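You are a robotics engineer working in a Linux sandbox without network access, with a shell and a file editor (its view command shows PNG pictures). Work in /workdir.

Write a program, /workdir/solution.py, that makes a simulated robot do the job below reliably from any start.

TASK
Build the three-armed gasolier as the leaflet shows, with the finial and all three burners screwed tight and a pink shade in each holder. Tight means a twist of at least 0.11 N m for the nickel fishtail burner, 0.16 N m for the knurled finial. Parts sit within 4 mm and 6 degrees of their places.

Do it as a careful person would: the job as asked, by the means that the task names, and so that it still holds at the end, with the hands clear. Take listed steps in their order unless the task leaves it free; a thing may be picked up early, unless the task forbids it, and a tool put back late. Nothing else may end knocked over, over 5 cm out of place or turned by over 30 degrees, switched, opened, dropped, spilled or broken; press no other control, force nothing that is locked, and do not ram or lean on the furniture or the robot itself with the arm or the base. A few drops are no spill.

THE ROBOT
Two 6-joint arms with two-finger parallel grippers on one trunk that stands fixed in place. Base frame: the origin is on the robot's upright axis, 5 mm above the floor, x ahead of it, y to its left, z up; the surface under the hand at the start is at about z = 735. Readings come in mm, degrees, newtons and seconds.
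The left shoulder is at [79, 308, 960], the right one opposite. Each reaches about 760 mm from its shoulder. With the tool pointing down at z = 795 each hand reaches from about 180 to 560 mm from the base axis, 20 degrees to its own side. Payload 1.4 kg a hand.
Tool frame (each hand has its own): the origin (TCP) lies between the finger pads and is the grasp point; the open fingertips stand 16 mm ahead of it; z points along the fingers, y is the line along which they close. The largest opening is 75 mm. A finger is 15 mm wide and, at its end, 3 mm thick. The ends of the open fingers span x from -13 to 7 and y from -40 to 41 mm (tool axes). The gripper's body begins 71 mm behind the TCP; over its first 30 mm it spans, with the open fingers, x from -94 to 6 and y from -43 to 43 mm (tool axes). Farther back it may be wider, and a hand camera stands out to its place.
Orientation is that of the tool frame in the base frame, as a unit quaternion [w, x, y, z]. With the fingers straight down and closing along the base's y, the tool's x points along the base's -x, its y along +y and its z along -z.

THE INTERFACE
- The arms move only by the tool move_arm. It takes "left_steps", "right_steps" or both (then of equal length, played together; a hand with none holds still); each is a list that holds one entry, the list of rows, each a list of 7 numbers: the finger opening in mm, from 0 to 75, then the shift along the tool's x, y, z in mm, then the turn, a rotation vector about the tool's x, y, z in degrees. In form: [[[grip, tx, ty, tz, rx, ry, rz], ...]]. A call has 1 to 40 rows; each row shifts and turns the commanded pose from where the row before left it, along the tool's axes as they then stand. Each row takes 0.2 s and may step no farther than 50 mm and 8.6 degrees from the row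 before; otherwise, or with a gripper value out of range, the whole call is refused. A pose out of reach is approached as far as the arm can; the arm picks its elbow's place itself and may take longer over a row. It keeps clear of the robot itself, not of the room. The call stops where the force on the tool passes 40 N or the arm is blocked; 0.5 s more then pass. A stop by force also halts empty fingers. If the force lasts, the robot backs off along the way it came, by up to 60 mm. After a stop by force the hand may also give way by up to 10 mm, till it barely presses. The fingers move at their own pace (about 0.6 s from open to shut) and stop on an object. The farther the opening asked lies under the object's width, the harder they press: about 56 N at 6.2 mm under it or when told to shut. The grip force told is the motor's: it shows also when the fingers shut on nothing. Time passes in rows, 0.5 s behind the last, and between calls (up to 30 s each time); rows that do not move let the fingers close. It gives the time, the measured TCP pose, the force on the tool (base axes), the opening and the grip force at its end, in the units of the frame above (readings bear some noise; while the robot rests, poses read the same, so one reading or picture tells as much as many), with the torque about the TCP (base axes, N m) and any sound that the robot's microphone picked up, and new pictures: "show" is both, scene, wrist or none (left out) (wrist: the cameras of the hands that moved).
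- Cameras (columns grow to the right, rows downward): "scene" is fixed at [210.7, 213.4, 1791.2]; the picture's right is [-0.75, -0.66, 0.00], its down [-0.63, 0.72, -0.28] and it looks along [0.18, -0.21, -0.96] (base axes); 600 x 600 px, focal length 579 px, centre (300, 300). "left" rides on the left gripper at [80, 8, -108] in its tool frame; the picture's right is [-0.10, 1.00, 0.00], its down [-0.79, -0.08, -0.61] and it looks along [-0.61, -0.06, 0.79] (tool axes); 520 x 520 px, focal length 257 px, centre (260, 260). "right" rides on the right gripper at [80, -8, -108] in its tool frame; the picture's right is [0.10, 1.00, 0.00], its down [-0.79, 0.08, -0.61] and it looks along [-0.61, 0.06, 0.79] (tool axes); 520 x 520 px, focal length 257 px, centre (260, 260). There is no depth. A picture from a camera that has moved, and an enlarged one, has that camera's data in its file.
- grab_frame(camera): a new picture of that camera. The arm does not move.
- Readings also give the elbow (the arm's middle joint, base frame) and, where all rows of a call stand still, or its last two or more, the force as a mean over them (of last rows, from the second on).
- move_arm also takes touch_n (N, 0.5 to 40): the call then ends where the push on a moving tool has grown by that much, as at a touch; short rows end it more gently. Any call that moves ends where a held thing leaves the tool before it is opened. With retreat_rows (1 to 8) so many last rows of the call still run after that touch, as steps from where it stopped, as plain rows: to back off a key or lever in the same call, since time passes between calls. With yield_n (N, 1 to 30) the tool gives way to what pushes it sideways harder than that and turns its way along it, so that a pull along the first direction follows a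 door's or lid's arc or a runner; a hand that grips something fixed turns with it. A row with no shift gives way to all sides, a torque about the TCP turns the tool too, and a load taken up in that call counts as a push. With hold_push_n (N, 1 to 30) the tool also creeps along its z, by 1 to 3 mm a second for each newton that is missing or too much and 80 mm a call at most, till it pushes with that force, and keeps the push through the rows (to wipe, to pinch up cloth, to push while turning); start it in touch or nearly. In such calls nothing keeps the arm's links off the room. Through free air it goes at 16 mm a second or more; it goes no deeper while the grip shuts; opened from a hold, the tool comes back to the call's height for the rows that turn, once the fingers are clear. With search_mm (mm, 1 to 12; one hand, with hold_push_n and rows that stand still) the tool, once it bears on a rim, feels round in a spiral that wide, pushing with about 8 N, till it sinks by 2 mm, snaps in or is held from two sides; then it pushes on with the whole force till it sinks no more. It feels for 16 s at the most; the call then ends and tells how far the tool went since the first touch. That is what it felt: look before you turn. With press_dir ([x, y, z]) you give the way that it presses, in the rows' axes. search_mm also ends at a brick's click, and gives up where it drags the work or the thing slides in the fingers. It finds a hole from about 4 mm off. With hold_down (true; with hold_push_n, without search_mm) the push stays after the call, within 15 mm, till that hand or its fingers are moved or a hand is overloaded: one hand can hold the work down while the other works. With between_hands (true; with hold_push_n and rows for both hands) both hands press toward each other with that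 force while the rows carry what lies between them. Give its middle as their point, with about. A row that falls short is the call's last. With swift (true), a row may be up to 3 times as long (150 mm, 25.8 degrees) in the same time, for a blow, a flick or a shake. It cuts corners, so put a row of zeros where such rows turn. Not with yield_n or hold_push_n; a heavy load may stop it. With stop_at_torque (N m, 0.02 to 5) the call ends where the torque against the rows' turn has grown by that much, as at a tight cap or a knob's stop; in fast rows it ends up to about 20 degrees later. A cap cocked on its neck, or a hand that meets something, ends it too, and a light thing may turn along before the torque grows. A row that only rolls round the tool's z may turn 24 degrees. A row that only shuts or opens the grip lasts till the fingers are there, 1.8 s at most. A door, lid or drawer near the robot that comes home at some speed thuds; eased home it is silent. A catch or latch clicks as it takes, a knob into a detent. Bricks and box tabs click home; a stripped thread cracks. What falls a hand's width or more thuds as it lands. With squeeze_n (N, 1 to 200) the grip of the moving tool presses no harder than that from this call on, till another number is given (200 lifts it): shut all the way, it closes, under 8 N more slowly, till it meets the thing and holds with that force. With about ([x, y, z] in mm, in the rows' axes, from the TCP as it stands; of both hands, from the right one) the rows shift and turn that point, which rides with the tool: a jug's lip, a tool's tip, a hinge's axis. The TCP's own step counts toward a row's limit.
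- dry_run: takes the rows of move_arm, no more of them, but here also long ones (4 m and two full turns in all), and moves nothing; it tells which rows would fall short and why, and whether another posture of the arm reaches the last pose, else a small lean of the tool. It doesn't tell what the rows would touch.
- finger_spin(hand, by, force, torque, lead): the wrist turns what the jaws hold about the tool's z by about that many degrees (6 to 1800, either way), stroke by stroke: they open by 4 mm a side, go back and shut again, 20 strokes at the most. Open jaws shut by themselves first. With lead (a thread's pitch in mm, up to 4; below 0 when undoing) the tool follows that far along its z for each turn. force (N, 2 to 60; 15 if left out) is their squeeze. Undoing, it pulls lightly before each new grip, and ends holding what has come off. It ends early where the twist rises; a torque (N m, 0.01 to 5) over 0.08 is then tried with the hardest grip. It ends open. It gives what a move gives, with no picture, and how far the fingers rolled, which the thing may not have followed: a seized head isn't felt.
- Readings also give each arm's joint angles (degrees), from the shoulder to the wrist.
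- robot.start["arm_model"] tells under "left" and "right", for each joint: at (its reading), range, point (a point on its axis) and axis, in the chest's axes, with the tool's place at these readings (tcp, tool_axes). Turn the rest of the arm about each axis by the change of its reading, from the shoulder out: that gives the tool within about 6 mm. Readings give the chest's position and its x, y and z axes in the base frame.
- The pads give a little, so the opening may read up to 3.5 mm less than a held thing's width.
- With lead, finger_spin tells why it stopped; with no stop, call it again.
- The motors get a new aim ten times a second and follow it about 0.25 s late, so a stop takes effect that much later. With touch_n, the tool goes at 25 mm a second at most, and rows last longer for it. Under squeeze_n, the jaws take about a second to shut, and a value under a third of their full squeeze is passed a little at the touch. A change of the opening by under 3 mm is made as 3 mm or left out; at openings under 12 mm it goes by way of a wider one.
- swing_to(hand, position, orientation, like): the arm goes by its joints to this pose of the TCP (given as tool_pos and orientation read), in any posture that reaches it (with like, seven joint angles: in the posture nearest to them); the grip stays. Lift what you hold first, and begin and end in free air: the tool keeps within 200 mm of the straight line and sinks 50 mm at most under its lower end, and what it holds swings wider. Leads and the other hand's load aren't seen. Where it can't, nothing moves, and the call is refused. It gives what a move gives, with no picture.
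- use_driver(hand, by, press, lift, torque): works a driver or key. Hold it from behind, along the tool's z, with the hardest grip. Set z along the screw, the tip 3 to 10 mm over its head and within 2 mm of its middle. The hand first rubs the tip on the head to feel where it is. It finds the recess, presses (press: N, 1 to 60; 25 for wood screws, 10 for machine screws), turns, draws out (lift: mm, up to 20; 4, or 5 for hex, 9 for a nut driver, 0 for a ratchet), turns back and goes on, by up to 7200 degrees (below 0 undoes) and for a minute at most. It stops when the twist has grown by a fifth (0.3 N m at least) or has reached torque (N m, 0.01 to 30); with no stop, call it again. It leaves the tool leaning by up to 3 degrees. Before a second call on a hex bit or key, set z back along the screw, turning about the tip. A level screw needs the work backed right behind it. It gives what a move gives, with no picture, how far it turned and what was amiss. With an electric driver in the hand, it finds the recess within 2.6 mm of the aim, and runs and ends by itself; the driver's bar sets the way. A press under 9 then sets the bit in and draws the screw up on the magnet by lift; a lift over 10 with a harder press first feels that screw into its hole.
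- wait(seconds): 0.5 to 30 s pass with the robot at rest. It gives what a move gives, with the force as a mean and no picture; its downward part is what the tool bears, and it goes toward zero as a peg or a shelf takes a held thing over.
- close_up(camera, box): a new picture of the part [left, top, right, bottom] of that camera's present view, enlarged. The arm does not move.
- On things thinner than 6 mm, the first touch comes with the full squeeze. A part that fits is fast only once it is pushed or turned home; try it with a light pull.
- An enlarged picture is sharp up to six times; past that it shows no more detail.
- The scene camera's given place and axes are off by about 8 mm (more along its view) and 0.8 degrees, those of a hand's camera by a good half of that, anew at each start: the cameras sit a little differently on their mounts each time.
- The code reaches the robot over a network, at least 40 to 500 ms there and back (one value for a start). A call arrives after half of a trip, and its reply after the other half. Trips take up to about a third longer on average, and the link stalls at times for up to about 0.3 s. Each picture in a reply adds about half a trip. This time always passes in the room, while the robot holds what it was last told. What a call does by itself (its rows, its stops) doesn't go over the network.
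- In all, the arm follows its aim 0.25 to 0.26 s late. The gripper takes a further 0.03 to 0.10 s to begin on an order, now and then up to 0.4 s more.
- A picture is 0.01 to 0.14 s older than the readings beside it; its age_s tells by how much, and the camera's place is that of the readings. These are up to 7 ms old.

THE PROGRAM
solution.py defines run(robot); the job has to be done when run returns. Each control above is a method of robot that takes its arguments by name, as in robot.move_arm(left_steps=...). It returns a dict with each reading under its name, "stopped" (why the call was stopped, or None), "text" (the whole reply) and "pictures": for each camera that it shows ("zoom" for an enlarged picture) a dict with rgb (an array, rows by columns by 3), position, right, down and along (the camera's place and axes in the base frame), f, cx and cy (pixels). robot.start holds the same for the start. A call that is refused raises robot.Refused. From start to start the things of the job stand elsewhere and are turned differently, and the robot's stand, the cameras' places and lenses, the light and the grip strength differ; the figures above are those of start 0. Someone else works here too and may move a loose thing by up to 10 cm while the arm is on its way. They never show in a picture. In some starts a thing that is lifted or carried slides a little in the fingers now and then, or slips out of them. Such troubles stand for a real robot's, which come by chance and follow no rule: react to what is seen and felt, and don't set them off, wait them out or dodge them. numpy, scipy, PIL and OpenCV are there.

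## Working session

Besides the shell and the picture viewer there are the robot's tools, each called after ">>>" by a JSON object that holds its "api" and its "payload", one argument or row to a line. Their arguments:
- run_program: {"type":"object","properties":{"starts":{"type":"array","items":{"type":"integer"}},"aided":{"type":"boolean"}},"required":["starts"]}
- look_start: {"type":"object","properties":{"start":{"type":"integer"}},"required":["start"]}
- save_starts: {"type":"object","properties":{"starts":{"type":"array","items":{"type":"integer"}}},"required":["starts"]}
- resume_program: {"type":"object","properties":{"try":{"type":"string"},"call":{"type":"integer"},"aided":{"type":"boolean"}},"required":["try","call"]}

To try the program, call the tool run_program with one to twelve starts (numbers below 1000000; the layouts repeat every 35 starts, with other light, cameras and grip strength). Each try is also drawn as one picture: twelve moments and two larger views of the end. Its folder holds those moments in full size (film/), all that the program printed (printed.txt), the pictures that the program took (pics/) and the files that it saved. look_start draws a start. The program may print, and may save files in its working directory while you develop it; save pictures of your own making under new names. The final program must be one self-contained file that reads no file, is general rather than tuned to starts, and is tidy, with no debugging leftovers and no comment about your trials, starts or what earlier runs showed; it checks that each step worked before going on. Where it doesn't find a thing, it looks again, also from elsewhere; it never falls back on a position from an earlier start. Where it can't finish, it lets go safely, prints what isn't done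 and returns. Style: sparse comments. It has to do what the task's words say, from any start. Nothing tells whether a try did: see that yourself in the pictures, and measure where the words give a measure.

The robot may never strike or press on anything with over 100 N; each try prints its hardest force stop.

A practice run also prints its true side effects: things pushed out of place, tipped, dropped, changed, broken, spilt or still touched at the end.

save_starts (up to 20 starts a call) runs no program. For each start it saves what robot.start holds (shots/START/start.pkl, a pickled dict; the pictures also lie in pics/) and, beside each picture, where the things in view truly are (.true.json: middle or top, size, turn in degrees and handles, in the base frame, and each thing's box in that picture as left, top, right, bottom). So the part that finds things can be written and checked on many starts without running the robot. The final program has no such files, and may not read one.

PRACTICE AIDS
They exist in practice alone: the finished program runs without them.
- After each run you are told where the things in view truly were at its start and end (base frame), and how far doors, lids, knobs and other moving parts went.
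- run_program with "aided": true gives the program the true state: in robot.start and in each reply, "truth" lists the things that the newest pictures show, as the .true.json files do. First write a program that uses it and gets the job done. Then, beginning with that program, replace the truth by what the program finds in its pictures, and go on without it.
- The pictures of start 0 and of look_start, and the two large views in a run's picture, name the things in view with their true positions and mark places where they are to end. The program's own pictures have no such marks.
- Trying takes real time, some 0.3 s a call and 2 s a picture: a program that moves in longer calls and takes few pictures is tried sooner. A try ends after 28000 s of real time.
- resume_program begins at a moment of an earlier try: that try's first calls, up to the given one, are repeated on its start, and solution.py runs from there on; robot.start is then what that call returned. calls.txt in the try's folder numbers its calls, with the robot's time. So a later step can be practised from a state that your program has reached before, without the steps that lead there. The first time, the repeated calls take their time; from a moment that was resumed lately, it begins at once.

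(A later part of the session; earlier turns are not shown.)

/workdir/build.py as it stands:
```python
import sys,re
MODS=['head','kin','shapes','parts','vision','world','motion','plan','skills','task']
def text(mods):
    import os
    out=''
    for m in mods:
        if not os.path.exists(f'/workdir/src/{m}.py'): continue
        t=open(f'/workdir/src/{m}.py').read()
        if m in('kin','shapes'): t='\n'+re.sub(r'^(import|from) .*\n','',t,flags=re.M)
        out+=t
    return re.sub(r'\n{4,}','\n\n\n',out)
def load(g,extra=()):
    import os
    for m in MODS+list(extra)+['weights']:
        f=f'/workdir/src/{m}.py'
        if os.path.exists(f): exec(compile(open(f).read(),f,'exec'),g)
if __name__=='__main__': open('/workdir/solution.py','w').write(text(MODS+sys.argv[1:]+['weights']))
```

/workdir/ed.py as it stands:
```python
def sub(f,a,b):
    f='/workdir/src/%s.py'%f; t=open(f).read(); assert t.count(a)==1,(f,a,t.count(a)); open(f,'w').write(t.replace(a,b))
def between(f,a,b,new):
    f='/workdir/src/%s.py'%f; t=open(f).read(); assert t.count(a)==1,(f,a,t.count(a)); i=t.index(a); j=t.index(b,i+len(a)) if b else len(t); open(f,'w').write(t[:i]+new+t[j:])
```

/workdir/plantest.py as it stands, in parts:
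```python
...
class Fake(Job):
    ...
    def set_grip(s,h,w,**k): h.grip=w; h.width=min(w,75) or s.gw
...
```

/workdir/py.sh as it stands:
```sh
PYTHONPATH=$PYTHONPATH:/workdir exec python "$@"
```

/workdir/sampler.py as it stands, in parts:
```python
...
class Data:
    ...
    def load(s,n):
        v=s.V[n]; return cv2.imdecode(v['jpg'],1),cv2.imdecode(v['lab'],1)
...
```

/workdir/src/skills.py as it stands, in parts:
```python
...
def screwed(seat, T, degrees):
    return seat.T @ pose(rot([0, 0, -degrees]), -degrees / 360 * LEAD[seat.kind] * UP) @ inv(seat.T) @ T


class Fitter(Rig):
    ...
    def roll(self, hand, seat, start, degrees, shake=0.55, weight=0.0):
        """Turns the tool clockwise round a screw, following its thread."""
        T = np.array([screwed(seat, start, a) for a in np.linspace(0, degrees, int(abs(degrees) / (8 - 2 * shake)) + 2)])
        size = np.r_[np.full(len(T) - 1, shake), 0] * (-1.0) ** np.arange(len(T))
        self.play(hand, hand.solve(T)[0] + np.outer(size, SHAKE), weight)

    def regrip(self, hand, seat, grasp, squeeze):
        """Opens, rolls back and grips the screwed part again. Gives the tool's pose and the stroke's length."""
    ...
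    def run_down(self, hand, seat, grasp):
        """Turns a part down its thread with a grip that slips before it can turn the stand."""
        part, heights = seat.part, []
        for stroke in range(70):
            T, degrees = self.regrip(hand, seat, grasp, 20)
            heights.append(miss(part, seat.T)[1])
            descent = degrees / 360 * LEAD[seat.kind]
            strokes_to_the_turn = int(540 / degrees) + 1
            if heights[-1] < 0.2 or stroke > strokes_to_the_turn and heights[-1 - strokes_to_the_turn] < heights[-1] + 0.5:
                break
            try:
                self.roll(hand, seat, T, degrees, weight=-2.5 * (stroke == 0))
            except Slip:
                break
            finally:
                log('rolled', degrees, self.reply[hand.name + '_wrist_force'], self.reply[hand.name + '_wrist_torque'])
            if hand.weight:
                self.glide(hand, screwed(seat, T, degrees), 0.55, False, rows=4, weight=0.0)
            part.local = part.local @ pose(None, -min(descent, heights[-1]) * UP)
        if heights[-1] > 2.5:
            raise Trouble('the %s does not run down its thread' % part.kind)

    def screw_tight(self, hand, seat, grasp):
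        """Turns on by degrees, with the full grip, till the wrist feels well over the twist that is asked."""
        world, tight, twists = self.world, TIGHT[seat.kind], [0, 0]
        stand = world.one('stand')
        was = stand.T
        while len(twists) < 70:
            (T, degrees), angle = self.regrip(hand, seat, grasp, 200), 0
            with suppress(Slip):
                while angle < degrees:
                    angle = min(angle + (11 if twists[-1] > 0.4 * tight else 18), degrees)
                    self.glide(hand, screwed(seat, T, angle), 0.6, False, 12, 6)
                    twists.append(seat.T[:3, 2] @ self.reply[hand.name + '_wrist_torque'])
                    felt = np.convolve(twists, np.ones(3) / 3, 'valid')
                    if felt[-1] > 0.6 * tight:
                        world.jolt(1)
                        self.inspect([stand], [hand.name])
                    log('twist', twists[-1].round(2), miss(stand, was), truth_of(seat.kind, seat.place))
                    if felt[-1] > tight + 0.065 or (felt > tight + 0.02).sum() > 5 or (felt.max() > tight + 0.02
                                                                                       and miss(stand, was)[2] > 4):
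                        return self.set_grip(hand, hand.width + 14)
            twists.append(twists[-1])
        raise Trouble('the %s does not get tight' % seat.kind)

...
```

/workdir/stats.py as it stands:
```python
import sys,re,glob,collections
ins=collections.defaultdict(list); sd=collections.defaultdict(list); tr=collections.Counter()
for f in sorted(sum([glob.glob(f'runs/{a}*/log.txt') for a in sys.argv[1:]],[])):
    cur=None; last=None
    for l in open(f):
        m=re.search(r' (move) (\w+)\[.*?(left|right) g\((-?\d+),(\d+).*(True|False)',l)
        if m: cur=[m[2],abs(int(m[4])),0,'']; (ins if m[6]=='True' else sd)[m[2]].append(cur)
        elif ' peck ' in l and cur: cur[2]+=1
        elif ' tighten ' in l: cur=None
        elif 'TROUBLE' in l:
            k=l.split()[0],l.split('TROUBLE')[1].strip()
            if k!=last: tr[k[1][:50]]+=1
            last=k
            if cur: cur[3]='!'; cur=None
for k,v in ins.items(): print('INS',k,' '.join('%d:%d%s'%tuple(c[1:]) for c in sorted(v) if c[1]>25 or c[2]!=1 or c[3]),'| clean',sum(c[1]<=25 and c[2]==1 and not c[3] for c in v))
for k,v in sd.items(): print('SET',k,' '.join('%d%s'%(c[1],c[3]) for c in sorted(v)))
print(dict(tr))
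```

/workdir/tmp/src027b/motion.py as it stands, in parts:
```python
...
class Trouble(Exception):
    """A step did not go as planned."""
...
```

```bash
cd /workdir && du -sh data && free -m && tail -5 tmp/train_b.txt && sed -n '/__main__/,$p' train.py && cat sampler.py | head -60 && cat pack.py
```

```text
1.1G	data
               total        used        free      shared  buff/cache   available
Mem:            3984         395        3452          13         421        3589
Swap:              0           0           0
28000 6374 [14.348  0.387  0.563  0.449  0.373  0.49   0.464  0.476] [10.065  0.359  0.536  0.415  0.381  0.507  0.518  0.507]
30000 6734 [14.25   0.381  0.559  0.447  0.372  0.485  0.461  0.472] [9.711 0.357 0.531 0.419 0.38  0.502 0.491 0.499]
32000 7018 [14.02   0.378  0.555  0.442  0.368  0.485  0.457  0.472] [9.886 0.349 0.528 0.419 0.379 0.491 0.499 0.499]
34000 7304 [13.648  0.377  0.554  0.44   0.367  0.482  0.452  0.468] [9.624 0.35  0.526 0.414 0.369 0.486 0.497 0.496]
36000 7560 [13.606  0.375  0.549  0.44   0.362  0.482  0.451  0.469] [9.336 0.343 0.525 0.411 0.373 0.492 0.496 0.496]
if __name__=='__main__':
    out,N,lr=sys.argv[1],int(sys.argv[2]),float(sys.argv[3]); os.nice(15); QS=float(os.environ.get('QS',0))
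    files=sorted(glob.glob('data/*.pkl')); val=[f for f in files if any(x in f for x in os.environ.get('VAL','c116').split(','))]; D=Data([f for f in files if f not in val]); DV=Data(val); r=np.random.default_rng(5); VB=[batch(DV,r,True) for _ in range(200)]; del DV
    P=shared(NP); GG=shared(2,NP); ST=shared(2,16); bar=mp.Barrier(2); p=np.load(sys.argv[4]) if len(sys.argv)>4 else init(r); P[:]=p; seed=int(time.time())
    mp.Process(target=worker,args=(1,D,P,GG,ST,bar,seed),daemon=True).start(); step=worker(0,D,P,GG,ST,bar,seed); m=np.zeros(NP,'f4'); t0=time.time()
    steps=[w[:-1].std()*QS*min(1,(w.size/9000)**.7) for w in split(p)]; SO=[dict(L=0,R=0,v=np.zeros_like(w)) for w in split(p)]
    for it in range(1,N+1):
        bar.wait(); step(); bar.wait(); g=GG.sum(0); gn=np.linalg.norm(g); avg=gn if it==1 else .98*avg+.02*min(gn,2*avg); g*=min(1,1.5*avg/gn)
        a=lr*min(it/100,1,(N-it+1)/N/.9+.005); m=.95*m+.05*g
        for w,gg,mm,S in zip(split(p),split(g),split(m),SO):
            S['L']=.99*S['L']+gg@gg.T; S['R']=.99*S['R']+gg.T@gg
            if it<20 or it%40==0:
                A,B=(np.linalg.eigh(S[k].astype('f8'))[1].astype('f4') for k in 'LR')
                if it>1: S['v']=(A.T@S['A'])**2@S['v']@(S['B'].T@B)**2
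                S['A'],S['B']=A,B
            A,B=S['A'],S['B']; S['v']=.99*S['v']+.01*(A.T@gg@B)**2
            if it>20: w[:-1]*=1-a*.02; w-=a*(A@((A.T@mm@B)/(np.sqrt(S['v']/(1-.99**it))+1e-8))@B.T)
        P[:]=quant(p,steps) if QS else p
        if it%2000==0 or it in(100,N):
            s=ST.sum(0); ST[:]=0; l=sum(loss(forward(split(P),X)[0],Y)[1] for X,Y in VB); np.save(out,P); np.save(out+'_steps',steps); np.save(out+'_full',p)
            print(it,int(time.time()-t0),np.round(s[:8]/s[8:],3),np.round(l[:8]/l[8:],3),flush=True)
import numpy as np,cv2,pickle,glob,os
EASY='easy' in os.environ.get('OPT','')
cv2.setNumThreads(0)
exec(open('/workdir/src/kin.py').read())
CLS=['none','stand','arm','holder','cover','burner','finial','shade','board','leaflet']; CID={k:i for i,k in enumerate(CLS)}; CID['rack']=CID['board']
ANCH=dict(stand=(0,0,60),arm=(44,0,27),holder=(0,0,8),cover=(0,0,8),burner=(0,0,18),finial=(0,0,15),shade=(0,0,34))
def ray_frame(c):
    d=unit(c); v=np.array([-d[1],d[0],0]); K=np.array([[0,0,v[1]],[0,0,-v[0]],[-v[1],v[0],0]]); return np.eye(3)+K+K@K/(1+d[2])
class Data:
    def __init__(s,files):
        s.V=[v for f in files for v in pickle.load(open(f,'rb'))]; s.by={k:[] for k in ANCH}; s.w={k:[] for k in ANCH}
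        for n,v in enumerate(s.V):
            v['C']=np.array([apply(M,ANCH.get(k,(0,0,0))) for k,M in zip(v['kinds'],v['M'])]); k=(v['area']>30)&(v['C'][:,2]>30)
            v['z']=np.median(v['C'][k,2]) if k.any() else 400 if v['cam']!='scene' else 1200
            for i,k in enumerate(v['kinds']):
                if k in ANCH and v['area'][i]>60 and v['C'][i,2]>40:
                    sc=v['f']/v['C'][i,2]; s.by[k].append((n,i)); s.w[k].append(min(sc,1.2)**1.5*v.get('boost',np.full(99,2.))[i])
        s.w={k:np.cumsum(w)/np.sum(w) for k,w in s.w.items()}; s.kinds=list(ANCH); s.hand=[n for n,v in enumerate(s.V) if v['cam']!='scene' and v['f']<300]
    def load(s,n):
        v=s.V[n]; return cv2.imdecode(v['jpg'],1),cv2.imdecode(v['lab'],1)
    def warp(s,r,S,n,c,sc,centred,src=None,jit=.35):
        v=s.V[n]; im,lab=src or s.load(n); a=r.uniform(0,2*np.pi) if r.random()<.6 else r.normal()*.3; ca,sa=np.cos(a),np.sin(a)
        R=np.array([[ca,-sa,0],[sa,ca,0],[0,0,1]])*[r.choice([-1,1]),1,1]
        if centred: R=ray_frame(c)@R
        c=c@R; f=sc*c[2]; pp=S/2+r.uniform(-jit,jit,2)*S-c[:2]/c[2]*f
        H=np.array([[v['f'],0,v['c'][0]],[0,v['f'],v['c'][1]],[0,0,1]])@R@np.array([[1/f,0,-pp[0]/f],[0,1/f,-pp[1]/f],[0,0,1]]); half=np.array([[.5,0,-.25],[0,.5,-.25],[0,0,1]])
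        L=cv2.warpPerspective(lab,half@H,(S,S),flags=cv2.INTER_NEAREST|cv2.WARP_INVERSE_MAP,borderValue=252); co=L[2::4,2::4,1:]/127.5-1; L=L[...,0]; k=v['f']/(R@c)[2]/sc
        while k>1.7: im=cv2.resize(im[:len(im)//2*2,:len(im)//2*2],None,fx=.5,fy=.5,interpolation=cv2.INTER_AREA); H=half@H; k/=2
        X=cv2.warpPerspective(im,H,(S,S),flags=cv2.INTER_LINEAR|cv2.WARP_INVERSE_MAP)
        tab=np.zeros((256,13),'f4'); tab[255,0]=-1; tab[252,0]=-1
        for i in np.unique(L[2::4,2::4]):
            if i<250:
                k=v['kinds'][i]; tab[i,0]=CID[k]
                if k in ANCH:
                    c=v['C'][i]@R
                    if c[2]<30: tab[i,0]=-1; continue
                    Q=ray_frame(c).T@R.T@v['M'][i][:3,:3]; s2=f/c[2]; s1=v['f']/max(v['C'][i,2],30)
                    tab[i,1:11]=[*(c[:2]*s2+pp),np.log(s2),*Q[:,2],*Q[:,0],np.clip(40/np.sqrt(v['area'][i]*(s2/s1)**2+50),.3,2.2)*(1 if .45<s2<2.6 else .25)]
        Y=tab[L[2::4,2::4]]; Y[...,11:]=co
        return X,L,tab,Y
    def pick(s,r):
        k=s.kinds[r.choice(7,p=[.07,.15,.16,.14,.18,.2,.1])]; n,i=s.by[k][np.searchsorted(s.w[k],r.random())]; return n,s.V[n]['C'][i]
    def crop(s,r,S):
        u=.9 if EASY else r.random()
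        if u<(.5 if S>128 else .15):
            n=r.integers(len(s.V)); v=s.V[n]; W=600 if v['cam']=='scene' else 520; c=np.r_[(r.uniform(30,W-30,2)-v['c'])/v['f'],1]*v['z']
        else: n,c=s.pick(r); v=s.V[n]
        nat=v['f']/c[2]; centred=u>.62
        sc=1.3*np.exp(r.normal()*.2) if centred else np.clip(nat*np.exp(r.normal()*.3),.5,9)
        if sc>2.3: sc=np.exp(r.uniform(np.log(.6),np.log(2.3)))
        X,L,tab,Y=s.warp(r,S,n,c,sc,centred,jit=.2 if centred else .35); X=colour(r,X,L)
        if r.random()<.15 and not EASY:
            n,c=s.pick(r); X2,L2,t2,Y2=s.warp(r,S,n,c,min(2.4,sc*np.exp(r.uniform(0,.4))),True); m=t2[:,10][L2]>0; X=blend(X,colour(r,X2,None),m); m=m[2::4,2::4]; Y[m]=Y2[m]
        if r.random()<.15 and not EASY:
            n=s.hand[r.integers(len(s.hand))]; X2,L2,_,_=s.warp(r,S,n,np.array([r.normal()*15,r.uniform(-15,15),135.]),max(sc,1.)*r.uniform(1,1.3),False); m=L2==254; X=blend(X,X2,m); Y[m[2::4,2::4]]=0
        X=X.astype('f4')*(np.exp(r.normal(size=3)*.06+r.normal()*.3)).astype('f4')
        if r.random()<.4: X=cv2.GaussianBlur(X,(0,0),r.uniform(.4,1.1))
        if r.random()<.4: X+=r.standard_normal(X.shape,'f4')*r.uniform(1,5)
        X=cv2.log(np.clip(X,0,255)+20); X=(X-4.5)*np.float32(1.7*np.exp(r.normal()*.1))
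        g=np.arange(S//4)*4+1.5; Y[...,1]=(Y[...,1]-g)/16; Y[...,2]=(Y[...,2]-g[:,None])/16
import sys,struct,lzma,base64
from train import *
p=np.load(sys.argv[1]+'.npy'); steps=np.load(sys.argv[1]+'_steps.npy'); raw=b''
for w,s in zip(split(p),steps):
    s=s or abs(w[:-1]).max()/127
    raw+=struct.pack('<HHf',len(w)-1,w.shape[1],s)+w[-1].astype('<f2').tobytes()+np.round(w[:-1]/s).astype('i1').tobytes()
t=base64.b85encode(lzma.compress(raw,filters=[dict(id=lzma.FILTER_LZMA2,preset=9,lc=0,lp=0,pb=0,dict_size=4096)])).decode()
open('src/weights.py','w').write('\n\n# The weights of the net, layer by layer, in the form that net_layers unpacks.\nNET_WEIGHTS = """\n'+'\n'.join(t[i:i+120] for i in range(0,len(t),120))+'\n"""\n'); print(len(t))
```

```bash
cd /workdir && grep -h "train.py" /tmp/bash_jobs.*/*/cmd 2>/dev/null | tail -3; head -3 tmp/train_b.txt; cp src/weights.py tmp/weights_b.py; VAL=c116,start156 QS=0.25 python train.py nets/c 20000 0.001 nets/b_full.npy > tmp/train_c.txt 2>&1; cat tmp/train_c.txt
```

```text
100 16 [28.579  0.515  0.746  0.631  0.636  0.655  0.747  0.548] [17.169  0.428  0.698  0.573  0.658  0.65   0.736  0.528]
2000 441 [22.526  0.478  0.688  0.564  0.509  0.579  0.642  0.524] [15.834  0.414  0.647  0.525  0.499  0.607  0.663  0.526]
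4000 707 [20.294  0.451  0.646  0.536  0.459  0.559  0.577  0.515] [14.173  0.382  0.592  0.516  0.533  0.58   0.635  0.528]
Still running in the background as job /tmp/bash_jobs.1000/8ecbdbefaf85 (pid 11423).
```

```bash
cd /workdir && cat > tmp/e.py <<'E'
from ed import *
sub('skills','''        if heights[-1] > 2.5:
            raise Trouble(''','''        if heights[-1] > 2.5:
            self.back_off(hand, seat, grasp)
            raise Trouble(''')
sub('skills','''    def screw_tight(self''','''    def back_off(self, hand, seat, grasp):
        """Undoes a part by a stroke, in case it sits cocked on its thread."""
        T, degrees = self.regrip(hand, seat, grasp, 200)
        self.set_grip(hand, grasp.width + 12)
        self.roll(hand, seat, T, degrees)
        self.set_grip(hand, 0)
        self.roll(hand, seat, screwed(seat, T, degrees), -degrees)

    def screw_tight(self''')
E
sh py.sh tmp/e.py; grep -h -E "left the tool|slipped|thud" runs/02[457]_*/log.txt | grep -v TROUBLE | cut -c1-160; grep -l -E "left the tool|slipped" runs/02[457]_*/log.txt
```

```text
 566  1232        STOPPED stopped in row 17 (left hand): the held thing left the tool; the commanded pose is now the measured one
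 694  1340        STOPPED stopped in row 20 (left hand): the held thing left the tool; the commanded pose is now the measured one
  78   129            STOPPED stopped in row 6 (left hand): the held thing left the tool; the commanded pose is now the measured one
 400   784        STOPPED stopped in row 18 (left hand): the held thing left the tool; the commanded pose is now the measured one
 541  1018          STOPPED stopped in row 6 (left hand): the held thing left the tool; the commanded pose is now the measured one
 672  1337        STOPPED stopped in row 15 (left hand): the held thing left the tool; the commanded pose is now the measured one
 378   736        STOPPED stopped in row 18 (left hand): the held thing left the tool; the commanded pose is now the measured one
 746  1488        STOPPED stopped in row 29 (left hand): the held thing left the tool; the commanded pose is now the measured one
 809  2012        STOPPED stopped in row 29 (left hand): the held thing left the tool; the commanded pose is now the measured one
 228   383          STOPPED stopped in row 13 (left hand): the held thing left the tool; the commanded pose is now the measured one
 503   820          STOPPED stopped in row 12 (right hand): the held thing left the tool; the commanded pose is now the measured one
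 677  1199        STOPPED stopped in row 18 (right hand): the held thing left the tool; the commanded pose is now the measured one
1107  2128        STOPPED stopped in row 18 (right hand): the held thing left the tool; the commanded pose is now the measured one
1179  2297        TEXT heard: thud
 334   857        STOPPED stopped in row 22 (left hand): the held thing left the tool; the commanded pose is now the measured one
 351   715        STOPPED stopped in row 20 (left hand): the held thing left the tool; the commanded pose is now the measured one
 207   425          STOPPED stopped in row 12 (left hand): the held thing left the tool; the commanded pose is now the measured one
 650  1437        STOPPED stopped in row 15 (left hand): the held thing left the tool; the commanded pose is now the measured one
runs/024_start0/log.txt
runs/025_start141/log.txt
runs/025_start144/log.txt
runs/025_start166/log.txt
runs/027_start178/log.txt
runs/027_start185/log.txt
runs/027_start190/log.txt
runs/027_start200/log.txt
runs/027_start209/log.txt
```

```bash
cd /workdir && for f in runs/02[457]_*/log.txt; do awk -v f=$f '/ (move|tighten|put_aside) /{last=$3" "$4} /STOPPED.*left the tool/{print f,$1,last}' $f; done | cut -c6-80; sleep 500; tail -3 tmp/train_c.txt
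```

```text
024_start0/log.txt 566 tighten finial[355.
025_start141/log.txt 694 tighten finial[393.
025_start144/log.txt 78 move holder[331.
025_start144/log.txt 400 tighten finial[366.
025_start144/log.txt 541 move burner[
025_start144/log.txt 672 tighten burner[311.
025_start166/log.txt 378 tighten finial[376.
025_start166/log.txt 746 tighten burner[352.
027_start178/log.txt 809 tighten burner[321.
027_start185/log.txt 228 move arm[520.
027_start185/log.txt 503 move cover[597.
027_start185/log.txt 677 tighten finial[418.
027_start185/log.txt 1107 tighten burner[321.
027_start190/log.txt 334 tighten finial[386.
027_start200/log.txt 351 tighten finial[409.
027_start209/log.txt 207 move arm[511.
027_start209/log.txt 650 tighten burner[456.
10000 1202 [15.841  0.448  0.594  0.492  0.426  0.522  0.494  0.491] [10.702  0.436  0.544  0.446  0.409  0.514  0.529  0.517]
12000 1448 [15.576  0.448  0.589  0.488  0.417  0.524  0.486  0.489] [10.908  0.461  0.627  0.46   0.44   0.521  0.49   0.51 ]
14000 1683 [15.354  0.443  0.585  0.481  0.418  0.517  0.482  0.485] [10.841  0.473  0.563  0.433  0.399  0.532  0.488  0.501]
```

```bash
cd /workdir && sleep 120; tail -3 tmp/train_c.txt; ps aux | grep train.py | head -2
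```

```text
16000 1929 [15.174  0.439  0.581  0.482  0.415  0.519  0.483  0.485] [9.689 0.401 0.582 0.439 0.415 0.495 0.495 0.557]
18000 2174 [14.782  0.438  0.577  0.476  0.409  0.514  0.474  0.482] [9.942 0.397 0.541 0.455 0.487 0.532 0.506 0.513]
20000 2420 [14.585  0.437  0.573  0.472  0.404  0.511  0.472  0.48 ] [9.531 0.408 0.527 0.466 0.407 0.535 0.486 0.525]
agent    12033  0.0  0.0   4324  2684 ?        S    11:55   0:00 grep train.py
```

```bash
cd /workdir && grep -n "def loss" -A14 train.py; cat > tmp/a.py <<'E'
import pickle,cv2,numpy as np
ims=[]
for f,ks in (('r027_start188',(50,200,350)),('r025_start144',(50,200,300))):
    V=pickle.load(open(f'data/{f}.pkl','rb'))
    for k in ks:
        v=V[k]; L=cv2.imdecode(v['lab'],1); L[...,0]=L[...,0]*37
        ims+=[cv2.resize(cv2.imdecode(v['jpg'],1),(250,250))[...,::-1],cv2.resize(L,(250,250))]
cv2.imwrite('tmp/m.png',np.vstack([np.hstack(ims[:6]),np.hstack(ims[6:])]))
E
sh py.sh tmp/a.py
```

```text
52:def loss(o,Y):
53-    c=Y[...,0].astype(int); part=Y[...,10]>0; d=np.zeros_like(o)
54-    z=o[...,:10]-o[...,:10].max(-1,keepdims=True); p=np.exp(z); p/=p.sum(-1,keepdims=True); w=np.where(part,np.clip(Y[...,10],.7,1.1),.7)*(c>=0)
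55-    pc=np.take_along_axis(p,c[...,None],-1); L=[-(w*np.log(pc[...,0]+1e-9)).sum()]; np.put_along_axis(p,c[...,None],pc-1,-1); d[...,:10]=p*w[...,None]
56-    y=Y[part]; e=o[part][:,10:]-y[:,11:13]; w=y[:,10]; r=np.sqrt((e*e).sum(1)+.02); d[part,10:]=e*(1.2*w/r)[:,None]
57-    return d/1024,np.r_[L,np.bincount(c[part],w*r,8)[1:],c.size/100,np.bincount(c[part],w,8)[1:]]
58-def init(r):
59-    p=np.zeros(NP,'f4')
60-    for w,(a,b) in zip(split(p),LAY): w[:-1]=r.normal(size=(a,b))*np.sqrt(1.3/a)*(.2 if b==12 else 1)
61-    return p
62-def quant(p,steps):
63-    q=p.copy()
64-    for w,s in zip(split(q),steps): w[:-1]=np.clip(np.round(w[:-1]/s),-127,127)*s
65-    return q
66-def batch(D,r,big): return [np.stack(a) for a in zip(*[D.crop(r,192 if big else 96) for _ in range(1 if big else 4)])]
```

View /workdir/tmp/m.png

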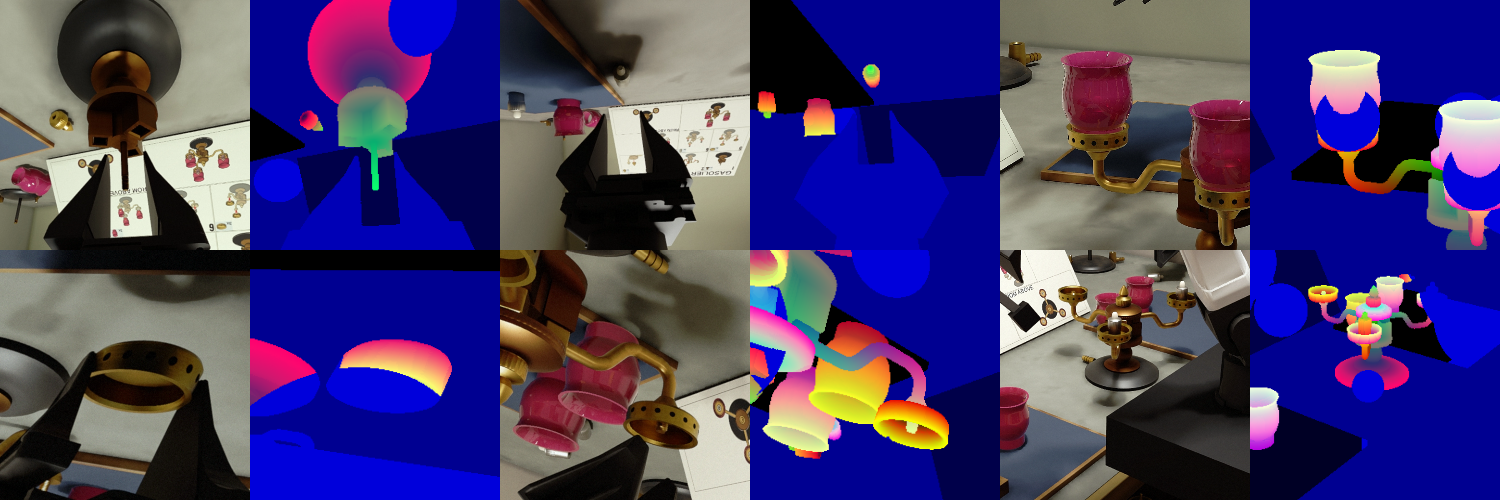

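```bash
cd /workdir && (python bench2.py 2 025_start156 024_start4 | grep "^(" > tmp/o1.txt &) ; sleep 8; python pack.py nets/c; python bench2.py 2 025_start156 024_start4 | grep "^(" > tmp/o2.txt; sleep 5; python bench2.py 4 027_start188 027_start200 027_start209 | grep "^(" > tmp/o3.txt; paste tmp/o1.txt tmp/o2.txt; cat tmp/o3.txt
```

```text
100980
('arm', False) [37. 32.  3.] 0.27s	('arm', False) [37. 34.  2.] 0.27s
('burner', False) [20. 20.  0.] 0.09s	('burner', False) [20. 20.  0.] 0.10s
('burner', True) [21. 21.  0.] 0.23s	('burner', True) [21. 21.  0.] 0.25s
('cover', False) [14. 14.  0.] 0.09s	('cover', False) [14. 14.  0.] 0.09s
('finial', True) [21. 17.  2.] 0.30s	('finial', True) [21. 19.  2.] 0.22s
('holder', False) [34. 34.  0.] 0.09s	('holder', False) [34. 33.  0.] 0.13s
('shade', False) [40. 40.  0.] 0.26s	('shade', False) [40. 40.  0.] 0.28s
('arm', False) [40. 31.  7.] 0.24s
('arm', True) [2. 1. 1.] 0.18s
('burner', False) [23. 19.  3.] 0.10s
('burner', True) [41. 37.  4.] 0.22s
('cover', False) [21. 21.  0.] 0.09s
('finial', False) [9. 9. 0.] 0.15s
('finial', True) [16. 13.  2.] 0.23s
('holder', False) [48. 46.  2.] 0.09s
('shade', False) [112. 111.   0.] 0.30s
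('shade', True) [9. 9. 0.] 0.42s
```

```bash
cd /workdir; python build.py dev full && rm -rf tmp/src028 && cp -r src tmp/src028 && df -h . | tail -1 && du -sh runs
```

```text
/dev/vda        252G   13G   69G  16% /
9.6G	runs
```

>>> {"api": "run_program", "payload": {
  "starts": [212,215,217,218,219,221,224,227],
  "aided": true
}}

```text
start 212: the program ran to its end; ended at 1976 s after 1028 calls; force stops 0; side effects: none; picture: runs/028_start212/film.png
truly, at the start (base frame, mm): gasolier stand middle [474.0, 169.0, 815.0], turned -83.0 degrees; scroll arm middle [632.0, 523.0, 773.0], turned 115.0 degrees; pierced glass holder middle [607.0, -82.0, 755.0], turned -6.0 degrees; pink tulip shade middle [298.0, -12.0, 791.0], turned -140.0 degrees; scroll arm middle [518.0, 286.0, 773.0], turned -173.0 degrees; pierced glass holder middle [469.0, -298.0, 755.0], turned -96.0 degrees; pink tulip shade middle [613.0, 83.0, 776.0], turned 165.0 degrees; scroll arm middle [445.0, 463.0, 783.0], turned -88.0 degrees; pierced glass holder middle [335.0, -160.0, 765.0], turned -141.0 degrees; pink tulip shade middle [446.0, -202.0, 791.0], turned 164.0 degrees; bronze hub cover middle [250.0, 510.0, 763.0], turned -165.0 degrees; nickel fishtail burner middle [305.0, 128.0, 757.0], turned -174.0 degrees; nickel fishtail burner middle [406.0, -113.0, 776.0], turned -88.0 degrees; nickel fishtail burner middle [415.0, 19.0, 767.0], turned 124.0 degrees; knurled finial middle [312.0, 343.0, 769.0], turned 53.0 degrees; gasolier arm parts board middle [400.0, 457.0, 762.0], turned -88.0 degrees
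truly, at the end (base frame, mm): gasolier stand middle [428.0, 193.0, 815.0], turned -54.0 degrees; scroll arm middle [424.0, 122.0, 843.0], turned -87.0 degrees; pierced glass holder middle [505.0, 249.0, 864.0], turned 40.0 degrees; pink tulip shade middle [324.0, 232.0, 894.0], turned 91.0 degrees; scroll arm middle [472.0, 225.0, 843.0], turned 36.0 degrees; pierced glass holder middle [426.0, 82.0, 865.0], turned 93.0 degrees; pink tulip shade middle [506.0, 249.0, 893.0], turned -23.0 degrees; scroll arm middle [361.0, 214.0, 843.0], turned 155.0 degrees; pierced glass holder middle [324.0, 231.0, 864.0], turned 80.0 degrees; pink tulip shade middle [427.0, 82.0, 894.0], turned -141.0 degrees; bronze hub cover middle [420.0, 187.0, 863.0], turned -94.0 degrees; nickel fishtail burner middle [427.0, 82.0, 879.0], turned 156.0 degrees; knurled finial middle [420.0, 187.0, 887.0], turned 67.0 degrees; gasolier glass parts board middle [421.0, -113.0, 753.0], turned -88.0 degrees; gasolier arm parts board middle [400.0, 457.0, 762.0], turned -88.0 degrees
Trying again: the arm is not where it was.
Trying again: the holder has moved.
Trying again: the burner has moved.
The gasolier is built.

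start 215: the program ran to its end; ended at 2018 s after 1000 calls; force stops 0; side effects: none; picture: runs/028_start215/film.png
truly, at the start (base frame, mm): gasolier stand middle [535.0, 193.0, 802.0], turned -84.0 degrees; scroll arm middle [439.0, 580.0, 766.0], turned -80.0 degrees; pierced glass holder middle [369.0, -8.0, 752.0], turned 97.0 degrees; pink tulip shade middle [665.0, 129.0, 763.0], turned 4.0 degrees; scroll arm middle [357.0, 205.0, 760.0], turned -65.0 degrees; pierced glass holder middle [387.0, -74.0, 752.0], turned -85.0 degrees; pink tulip shade middle [389.0, -168.0, 778.0], turned -84.0 degrees; scroll arm middle [522.0, 355.0, 766.0], turned 31.0 degrees; pierced glass holder middle [454.0, 62.0, 742.0], turned -61.0 degrees; pink tulip shade middle [493.0, -217.0, 778.0], turned -45.0 degrees; bronze hub cover middle [410.0, 394.0, 751.0], turned 171.0 degrees; nickel fishtail burner middle [329.0, -241.0, 744.0], turned 14.0 degrees; nickel fishtail burner middle [490.0, -101.0, 763.0], turned -82.0 degrees; nickel fishtail burner middle [375.0, 95.0, 744.0], turned -95.0 degrees; knurled finial middle [269.0, 399.0, 744.0], turned -55.0 degrees; gasolier glass parts board middle [505.0, -99.0, 739.0], turned -82.0 degrees
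truly, at the end (base frame, mm): gasolier stand middle [412.0, 241.0, 802.0], turned -88.0 degrees; scroll arm middle [369.0, 186.0, 830.0], turned -122.0 degrees; pierced glass holder middle [347.0, 331.0, 851.0], turned -68.0 degrees; pink tulip shade middle [509.0, 244.0, 880.0], turned -4.0 degrees; scroll arm middle [368.0, 296.0, 830.0], turned 122.0 degrees; pierced glass holder middle [348.0, 152.0, 852.0], turned 101.0 degrees; pink tulip shade middle [347.0, 332.0, 880.0], turned 13.0 degrees; scroll arm middle [467.0, 242.0, 829.0], turned 1.0 degrees; pierced glass holder middle [508.0, 243.0, 851.0], turned -39.0 degrees; pink tulip shade middle [348.0, 151.0, 881.0], turned 4.0 degrees; bronze hub cover middle [402.0, 241.0, 850.0], turned -172.0 degrees; knurled finial middle [402.0, 241.0, 874.0], turned 97.0 degrees; gasolier glass parts board middle [505.0, -99.0, 739.0], turned -82.0 degrees; gasolier arm parts board middle [458.0, 473.0, 748.0], turned -83.0 degrees
Trying again: the burner has moved.
The gasolier is built.

start 217: the program ran to its end; ended at 1924 s after 992 calls; force stops 0; side effects: none; picture: runs/028_start217/film.png
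truly, at the start (base frame, mm): gasolier stand middle [428.0, 148.0, 798.0], turned -73.0 degrees; scroll arm middle [220.0, 478.0, 763.0], turned -56.0 degrees; pierced glass holder middle [225.0, 29.0, 747.0], turned 110.0 degrees; pink tulip shade middle [301.0, -317.0, 766.0], turned 156.0 degrees; scroll arm middle [227.0, 307.0, 757.0], turned -54.0 degrees; pierced glass holder middle [228.0, 166.0, 739.0], turned 48.0 degrees; pink tulip shade middle [625.0, -127.0, 766.0], turned -175.0 degrees; scroll arm middle [302.0, 343.0, 763.0], turned 95.0 degrees; pierced glass holder middle [217.0, -195.0, 748.0], turned -174.0 degrees; pink tulip shade middle [391.0, -34.0, 775.0], turned -90.0 degrees; bronze hub cover middle [331.0, 581.0, 748.0], turned -12.0 degrees; nickel fishtail burner middle [435.0, 285.0, 741.0], turned 119.0 degrees; nickel fishtail burner middle [331.0, -114.0, 759.0], turned -92.0 degrees; nickel fishtail burner middle [235.0, -104.0, 750.0], turned 35.0 degrees; knurled finial middle [384.0, 515.0, 753.0], turned -132.0 degrees; gasolier arm parts board middle [362.0, 455.0, 745.0], turned -92.0 degrees
truly, at the end (base frame, mm): gasolier stand middle [412.0, 158.0, 798.0], turned -60.0 degrees; scroll arm middle [401.0, 88.0, 827.0], turned -93.0 degrees; pierced glass holder middle [313.0, 206.0, 848.0], turned -109.0 degrees; pink tulip shade middle [399.0, 48.0, 878.0], turned 21.0 degrees; scroll arm middle [348.0, 186.0, 826.0], turned 149.0 degrees; pierced glass holder middle [496.0, 205.0, 848.0], turned -155.0 degrees; pink tulip shade middle [313.0, 207.0, 877.0], turned -132.0 degrees; scroll arm middle [460.0, 185.0, 826.0], turned 29.0 degrees; pierced glass holder middle [399.0, 48.0, 849.0], turned 129.0 degrees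; pink tulip shade middle [496.0, 204.0, 877.0], turned -44.0 degrees; bronze hub cover middle [403.0, 153.0, 846.0], turned -104.0 degrees; nickel fishtail burner middle [312.0, 207.0, 862.0], turned 20.0 degrees; nickel fishtail burner middle [399.0, 48.0, 863.0], turned 167.0 degrees; knurled finial middle [403.0, 153.0, 870.0], turned 160.0 degrees; gasolier arm parts board middle [362.0, 455.0, 745.0], turned -92.0 degrees; gasolier glass parts board middle [346.0, -115.0, 736.0], turned -92.0 degrees
Trying again: the finial has moved.
The gasolier is built.

start 218: the program ran to its end; ended at 1940 s after 982 calls; force stops 0; side effects: none; picture: runs/028_start218/film.png
truly, at the start (base frame, mm): gasolier stand middle [469.0, 184.0, 815.0], turned -90.0 degrees; scroll arm middle [285.0, 497.0, 779.0], turned -14.0 degrees; pierced glass holder middle [300.0, 99.0, 755.0], turned -24.0 degrees; pink tulip shade middle [442.0, -11.0, 791.0], turned 47.0 degrees; scroll arm middle [647.0, 520.0, 773.0], turned -95.0 degrees; pierced glass holder middle [301.0, -240.0, 763.0], turned 0.0 degrees; pink tulip shade middle [403.0, -183.0, 791.0], turned -77.0 degrees; scroll arm middle [295.0, 358.0, 779.0], turned 97.0 degrees; pierced glass holder middle [527.0, -303.0, 755.0], turned 14.0 degrees; pink tulip shade middle [658.0, -98.0, 782.0], turned 144.0 degrees; bronze hub cover middle [555.0, 404.0, 764.0], turned -24.0 degrees; nickel fishtail burner middle [345.0, 261.0, 757.0], turned 140.0 degrees; nickel fishtail burner middle [405.0, -97.0, 775.0], turned -89.0 degrees; nickel fishtail burner middle [501.0, 99.0, 757.0], turned 179.0 degrees; knurled finial middle [468.0, 276.0, 760.0], turned -8.0 degrees; gasolier glass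 parts board middle [420.0, -97.0, 752.0], turned -89.0 degrees
truly, at the end (base frame, mm): gasolier stand middle [412.0, 251.0, 815.0], turned -87.0 degrees; scroll arm middle [368.0, 305.0, 843.0], turned 121.0 degrees; pierced glass holder middle [506.0, 255.0, 865.0], turned -44.0 degrees; pink tulip shade middle [507.0, 255.0, 895.0], turned 70.0 degrees; scroll arm middle [371.0, 194.0, 842.0], turned -119.0 degrees; pierced glass holder middle [347.0, 340.0, 864.0], turned 141.0 degrees; pink tulip shade middle [347.0, 341.0, 894.0], turned 37.0 degrees; scroll arm middle [466.0, 253.0, 843.0], turned 3.0 degrees; pierced glass holder middle [351.0, 158.0, 864.0], turned 92.0 degrees; pink tulip shade middle [351.0, 158.0, 893.0], turned -179.0 degrees; bronze hub cover middle [401.0, 250.0, 862.0], turned -71.0 degrees; nickel fishtail burner middle [346.0, 340.0, 878.0], turned 2.0 degrees; knurled finial middle [402.0, 250.0, 886.0], turned 12.0 degrees; gasolier glass parts board middle [420.0, -97.0, 752.0], turned -89.0 degrees; gasolier arm parts board middle [406.0, 473.0, 761.0], turned -89.0 degrees; table lamp foot middle [799.0, -308.0, 799.0], turned -71.0 degrees
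The gasolier is built.

start 219: the program ran to its end; ended at 2149 s after 981 calls; force stops 0; side effects: none; picture: runs/028_start219/film.png
truly, at the start (base frame, mm): gasolier stand middle [484.0, 172.0, 813.0], turned -96.0 degrees; scroll arm middle [653.0, 459.0, 771.0], turned -106.0 degrees; pierced glass holder middle [282.0, 164.0, 753.0], turned 135.0 degrees; pink tulip shade middle [543.0, 54.0, 780.0], turned 90.0 degrees; scroll arm middle [517.0, 334.0, 777.0], turned 135.0 degrees; pierced glass holder middle [319.0, 69.0, 753.0], turned 9.0 degrees; pink tulip shade middle [620.0, -208.0, 774.0], turned 32.0 degrees; scroll arm middle [291.0, 261.0, 771.0], turned 149.0 degrees; pierced glass holder middle [262.0, -303.0, 753.0], turned -94.0 degrees; pink tulip shade middle [389.0, -303.0, 780.0], turned 114.0 degrees; bronze hub cover middle [411.0, 305.0, 759.0], turned -125.0 degrees; nickel fishtail burner middle [483.0, -265.0, 757.0], turned -36.0 degrees; nickel fishtail burner middle [384.0, -117.0, 774.0], turned -89.0 degrees; nickel fishtail burner middle [427.0, 47.0, 755.0], turned -60.0 degrees; knurled finial middle [462.0, 438.0, 767.0], turned 152.0 degrees; gasolier glass parts board middle [399.0, -117.0, 750.0], turned -89.0 degrees
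truly, at the end (base frame, mm): gasolier stand middle [456.0, 217.0, 813.0], turned -54.0 degrees; scroll arm middle [454.0, 147.0, 840.0], turned -85.0 degrees; pierced glass holder middle [535.0, 272.0, 862.0], turned -4.0 degrees; pink tulip shade middle [536.0, 272.0, 891.0], turned 85.0 degrees; scroll arm middle [501.0, 249.0, 841.0], turned 35.0 degrees; pierced glass holder middle [354.0, 258.0, 863.0], turned -98.0 degrees; pink tulip shade middle [355.0, 258.0, 893.0], turned -66.0 degrees; scroll arm middle [391.0, 240.0, 841.0], turned 153.0 degrees; pierced glass holder middle [457.0, 105.0, 862.0], turned 26.0 degrees; pink tulip shade middle [457.0, 105.0, 891.0], turned 110.0 degrees; bronze hub cover middle [448.0, 211.0, 861.0], turned 86.0 degrees; knurled finial middle [448.0, 211.0, 885.0], turned 29.0 degrees; gasolier arm parts board middle [385.0, 453.0, 759.0], turned -89.0 degrees; gasolier glass parts board middle [399.0, -117.0, 750.0], turned -89.0 degrees; lantern plinth middle [555.0, 672.0, 814.0], turned -89.0 degrees
Trying again: the holder has moved.
The gasolier is built.

start 221: the program ran to its end; ended at 2659 s after 1179 calls; force stops 0; side effects: none; picture: runs/028_start221/film.png
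truly, at the start (base frame, mm): gasolier stand middle [500.0, 158.0, 809.0], turned -93.0 degrees; scroll arm middle [327.0, 255.0, 773.0], turned 44.0 degrees; pierced glass holder middle [362.0, -220.0, 759.0], turned 105.0 degrees; pink tulip shade middle [549.0, -116.0, 785.0], turned 37.0 degrees; scroll arm middle [243.0, 327.0, 773.0], turned -76.0 degrees; pierced glass holder middle [328.0, 137.0, 749.0], turned -75.0 degrees; pink tulip shade middle [347.0, -345.0, 776.0], turned -53.0 degrees; scroll arm middle [430.0, 420.0, 777.0], turned -86.0 degrees; pierced glass holder middle [326.0, 42.0, 749.0], turned -106.0 degrees; pink tulip shade middle [588.0, -361.0, 770.0], turned 9.0 degrees; bronze hub cover middle [662.0, 409.0, 749.0], turned 75.0 degrees; nickel fishtail burner middle [517.0, 63.0, 751.0], turned -158.0 degrees; nickel fishtail burner middle [426.0, -163.0, 770.0], turned -84.0 degrees; nickel fishtail burner middle [640.0, -114.0, 752.0], turned -25.0 degrees; knurled finial middle [564.0, 412.0, 754.0], turned 21.0 degrees; gasolier arm parts board middle [385.0, 413.0, 756.0], turned -86.0 degrees
truly, at the end (base frame, mm): gasolier stand middle [382.0, 111.0, 809.0], turned -68.0 degrees; scroll arm middle [322.0, 148.0, 837.0], turned 140.0 degrees; pierced glass holder middle [469.0, 148.0, 859.0], turned 141.0 degrees; pink tulip shade middle [291.0, 175.0, 888.0], turned 133.0 degrees; scroll arm middle [363.0, 43.0, 837.0], turned -100.0 degrees; pierced glass holder middle [356.0, 3.0, 859.0], turned 48.0 degrees; pink tulip shade middle [356.0, 3.0, 888.0], turned -32.0 degrees; scroll arm middle [432.0, 132.0, 837.0], turned 23.0 degrees; pierced glass holder middle [291.0, 174.0, 859.0], turned -157.0 degrees;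 pink tulip shade middle [469.0, 148.0, 889.0], turned -55.0 degrees; bronze hub cover middle [372.0, 107.0, 857.0], turned -7.0 degrees; knurled finial middle [373.0, 107.0, 881.0], turned 83.0 degrees; gasolier arm parts board middle [385.0, 413.0, 756.0], turned -86.0 degrees; gasolier glass parts board middle [441.0, -162.0, 747.0], turned -84.0 degrees; lantern plinth middle [548.0, 650.0, 810.0], turned -85.0 degrees
Trying again: the stand has moved.
Trying again: stopped in row 15 (left hand): the held thing left the tool; the commanded pose is now the measured one.
Trying again: the cover has moved.
Trying again: stopped in row 7 (left hand): the held thing left the tool; the commanded pose is now the measured one.
Trying again: no room to grip the burner.
Trying again: the shade has moved.
Trying again: no room to grip the burner.
Trying again: the shade is not where it was.
The gasolier is built.

start 224: the program ran to its end; ended at 2237 s after 1145 calls; force stops 0; side effects: none; picture: runs/028_start224/film.png
truly, at the start (base frame, mm): gasolier stand middle [454.0, 105.0, 799.0], turned -100.0 degrees; scroll arm middle [323.0, 436.0, 766.0], turned -96.0 degrees; pierced glass holder middle [285.0, 99.0, 739.0], turned -119.0 degrees; pink tulip shade middle [423.0, 30.0, 763.0], turned 56.0 degrees; scroll arm middle [307.0, 226.0, 757.0], turned -7.0 degrees; pierced glass holder middle [240.0, -60.0, 748.0], turned 161.0 degrees; pink tulip shade middle [572.0, -274.0, 760.0], turned 70.0 degrees; scroll arm middle [732.0, 385.0, 757.0], turned 104.0 degrees; pierced glass holder middle [230.0, -353.0, 739.0], turned -30.0 degrees; pink tulip shade middle [548.0, -178.0, 766.0], turned 171.0 degrees; bronze hub cover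 middle [367.0, 298.0, 748.0], turned -115.0 degrees; nickel fishtail burner middle [538.0, -23.0, 741.0], turned 35.0 degrees; nickel fishtail burner middle [341.0, -143.0, 759.0], turned -96.0 degrees; nickel fishtail burner middle [267.0, -206.0, 750.0], turned -41.0 degrees; knurled finial middle [503.0, 231.0, 744.0], turned 177.0 degrees; gasolier arm parts board middle [417.0, 422.0, 745.0], turned -96.0 degrees
truly, at the end (base frame, mm): gasolier stand middle [388.0, 94.0, 799.0], turned -78.0 degrees; scroll arm middle [356.0, 31.0, 827.0], turned -111.0 degrees; pierced glass holder middle [309.0, 171.0, 848.0], turned 60.0 degrees; pink tulip shade middle [309.0, 172.0, 877.0], turned -83.0 degrees; scroll arm middle [336.0, 141.0, 826.0], turned 130.0 degrees; pierced glass holder middle [340.0, -7.0, 849.0], turned 78.0 degrees; pink tulip shade middle [483.0, 112.0, 877.0], turned 74.0 degrees; scroll arm middle [442.0, 104.0, 826.0], turned 10.0 degrees; pierced glass holder middle [482.0, 111.0, 847.0], turned -97.0 degrees; pink tulip shade middle [340.0, -6.0, 878.0], turned -17.0 degrees; bronze hub cover middle [378.0, 91.0, 847.0], turned -161.0 degrees; nickel fishtail burner middle [482.0, 111.0, 861.0], turned -105.0 degrees; nickel fishtail burner middle [309.0, 172.0, 862.0], turned 107.0 degrees; nickel fishtail burner middle [341.0, -7.0, 863.0], turned 177.0 degrees; knurled finial middle [378.0, 92.0, 871.0], turned -101.0 degrees; gasolier arm parts board middle [417.0, 422.0, 745.0], turned -96.0 degrees
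Trying again: stopped in row 5 (left hand): the held thing left the tool; the commanded pose is now the measured one.
Trying again: stopped in row 7 (left hand): the held thing left the tool; the commanded pose is now the measured one.
The gasolier is built.

start 227: the program ran to its end; ended at 2530 s after 1249 calls; force stops 0; side effects: none; picture: runs/028_start227/film.png
truly, at the start (base frame, mm): gasolier stand middle [435.0, 139.0, 809.0], turned -79.0 degrees; scroll arm middle [205.0, 397.0, 773.0], turned -28.0 degrees; pierced glass holder middle [536.0, -71.0, 758.0], turned 56.0 degrees; pink tulip shade middle [631.0, -143.0, 776.0], turned -158.0 degrees; scroll arm middle [310.0, 511.0, 773.0], turned -142.0 degrees; pierced glass holder middle [301.0, 86.0, 750.0], turned 34.0 degrees; pink tulip shade middle [280.0, -200.0, 785.0], turned 126.0 degrees; scroll arm middle [382.0, 399.0, 777.0], turned -84.0 degrees; pierced glass holder middle [509.0, -398.0, 750.0], turned -111.0 degrees; pink tulip shade middle [465.0, -202.0, 785.0], turned -102.0 degrees; bronze hub cover middle [479.0, 391.0, 758.0], turned 160.0 degrees; nickel fishtail burner middle [336.0, -355.0, 751.0], turned -105.0 degrees; nickel fishtail burner middle [383.0, -179.0, 770.0], turned -84.0 degrees; nickel fishtail burner middle [377.0, -66.0, 761.0], turned 143.0 degrees; knurled finial middle [304.0, 394.0, 763.0], turned -72.0 degrees; gasolier arm parts board middle [338.0, 390.0, 756.0], turned -84.0 degrees
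truly, at the end (base frame, mm): gasolier stand middle [433.0, 190.0, 809.0], turned -51.0 degrees; scroll arm middle [434.0, 119.0, 838.0], turned -82.0 degrees; pierced glass holder middle [328.0, 225.0, 859.0], turned 128.0 degrees; pink tulip shade middle [510.0, 247.0, 888.0], turned 0.0 degrees; scroll arm middle [365.0, 208.0, 837.0], turned 157.0 degrees; pierced glass holder middle [509.0, 247.0, 859.0], turned 83.0 degrees; pink tulip shade middle [328.0, 226.0, 888.0], turned 145.0 degrees; scroll arm middle [476.0, 223.0, 837.0], turned 37.0 degrees; pierced glass holder middle [440.0, 79.0, 859.0], turned 89.0 degrees; pink tulip shade middle [441.0, 79.0, 889.0], turned -60.0 degrees; bronze hub cover middle [425.0, 184.0, 857.0], turned -148.0 degrees; nickel fishtail burner middle [440.0, 79.0, 873.0], turned 166.0 degrees; nickel fishtail burner middle [328.0, 225.0, 873.0], turned -17.0 degrees; knurled finial middle [425.0, 183.0, 881.0], turned 127.0 degrees; gasolier arm parts board middle [338.0, 390.0, 756.0], turned -84.0 degrees; gasolier glass parts board middle [398.0, -177.0, 747.0], turned -84.0 degrees
Trying again: no clear way for the left hand.
Trying again: no clear way for the right hand.
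Trying again: no room to leave the burner.
The gasolier is built.
```

```bash
cd /workdir; python stats.py 028 | cut -c1-220; for f in runs/028_*/log.txt; do awk '/ tighten /{if(s)print s; s=substr($4,1,3)":"} / twist /{s=s" "$4*100} /STOPPED/{s=s" S"} END{print s}' $f | awk '{n=NF; printf "%s",$1; for(i=(n>9?n-8:2);i<=n;i++) printf " %s",$i; printf " | "}'; echo; done
```

```text
INS arm 10:0! 30:1 40:1 50:0! 50:1 | clean 21
INS cover 30:1 40:0! 45:1 | clean 6
INS finial 40:1 60:1 60:1 60:1 60:1 60:1 60:1 70:1 | clean 0
INS holder 0:0! 10:0! 20:0! 20:2 30:1 30:1 30:1 30:1 40:1 50:1 50:1 50:1 | clean 15
INS burner 30:1 30:1 30:1 40:0! 40:1 40:1 50:0! 50:0! 50:1 60:1 60:1 60:1 70:0! 70:1 70:1 70:1 70:1 70:1 70:1 70:1 70:1 | clean 7
INS shade 30:1 30:1 30:1 30:1 30:1 30:1 40:1 40:1 40:1 40:1 50:1 50:1 60:1 | clean 11
SET burner 0 50 60 60! 70! 90 90 90 90 90 90 100 110 110
SET arm 10 10 10 40 40 40! 60! 80 90 100 110
SET finial 0 0! 90 100 100 110
SET cover 10
SET shade 10! 20! 30 50 50 90 100 110
SET holder 0 0 10! 20
{'the arm is not where it was': 1, 'the holder has moved': 2, 'the burner has moved': 2, 'the finial has moved': 1, 'stopped in row 32 (left hand): the held thing left': 1, 'stopped in row 20 (left hand): the held thing 
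fin: 13 13 2 10 18 21 20 25 34 | bur: 4 3 3 -2 -2 4 21 23 17 | bur: 4 11 14 28 | bur: 15 21 32 | 
fin: 19 18 24 14 24 29 22 | bur: -5 -1 3 4 6 5 14 14 28 | bur: 29 18 31 | bur: 2 1 12 17 22 16 | 
fin: 16 20 35 | bur: 4 -2 1 9 6 11 20 14 24 | bur: 20 33 | bur: 6 -3 5 3 -1 12 31 29 | 
fin: 18 22 18 33 | bur: 4 19 21 16 | bur: 7 7 3 22 16 31 | bur: 15 18 34 | 
fin: S 18 18 20 17 20 31 | bur: 4 -6 2 2 3 1 14 19 30 | bur: S 33 23 | bur: 7 6 0 6 5 16 27 27 | 
S | fin: 8 13 23 23 27 S | bur: 7 18 27 36 | bur: 2 4 -1 7 20 24 28 | bur: -5 0 5 0 1 3 7 17 31 | 
S | fin: S 16 21 12 22 28 33 S | bur: 15 33 17 | bur: 0 -3 3 11 22 32 | bur: -2 3 6 15 27 35 | 
S | fin: S 18 17 22 23 31 | bur: 0 0 2 -4 0 -4 13 28 27 | bur: S 18 27 21 | bur: 21 32 | 
```

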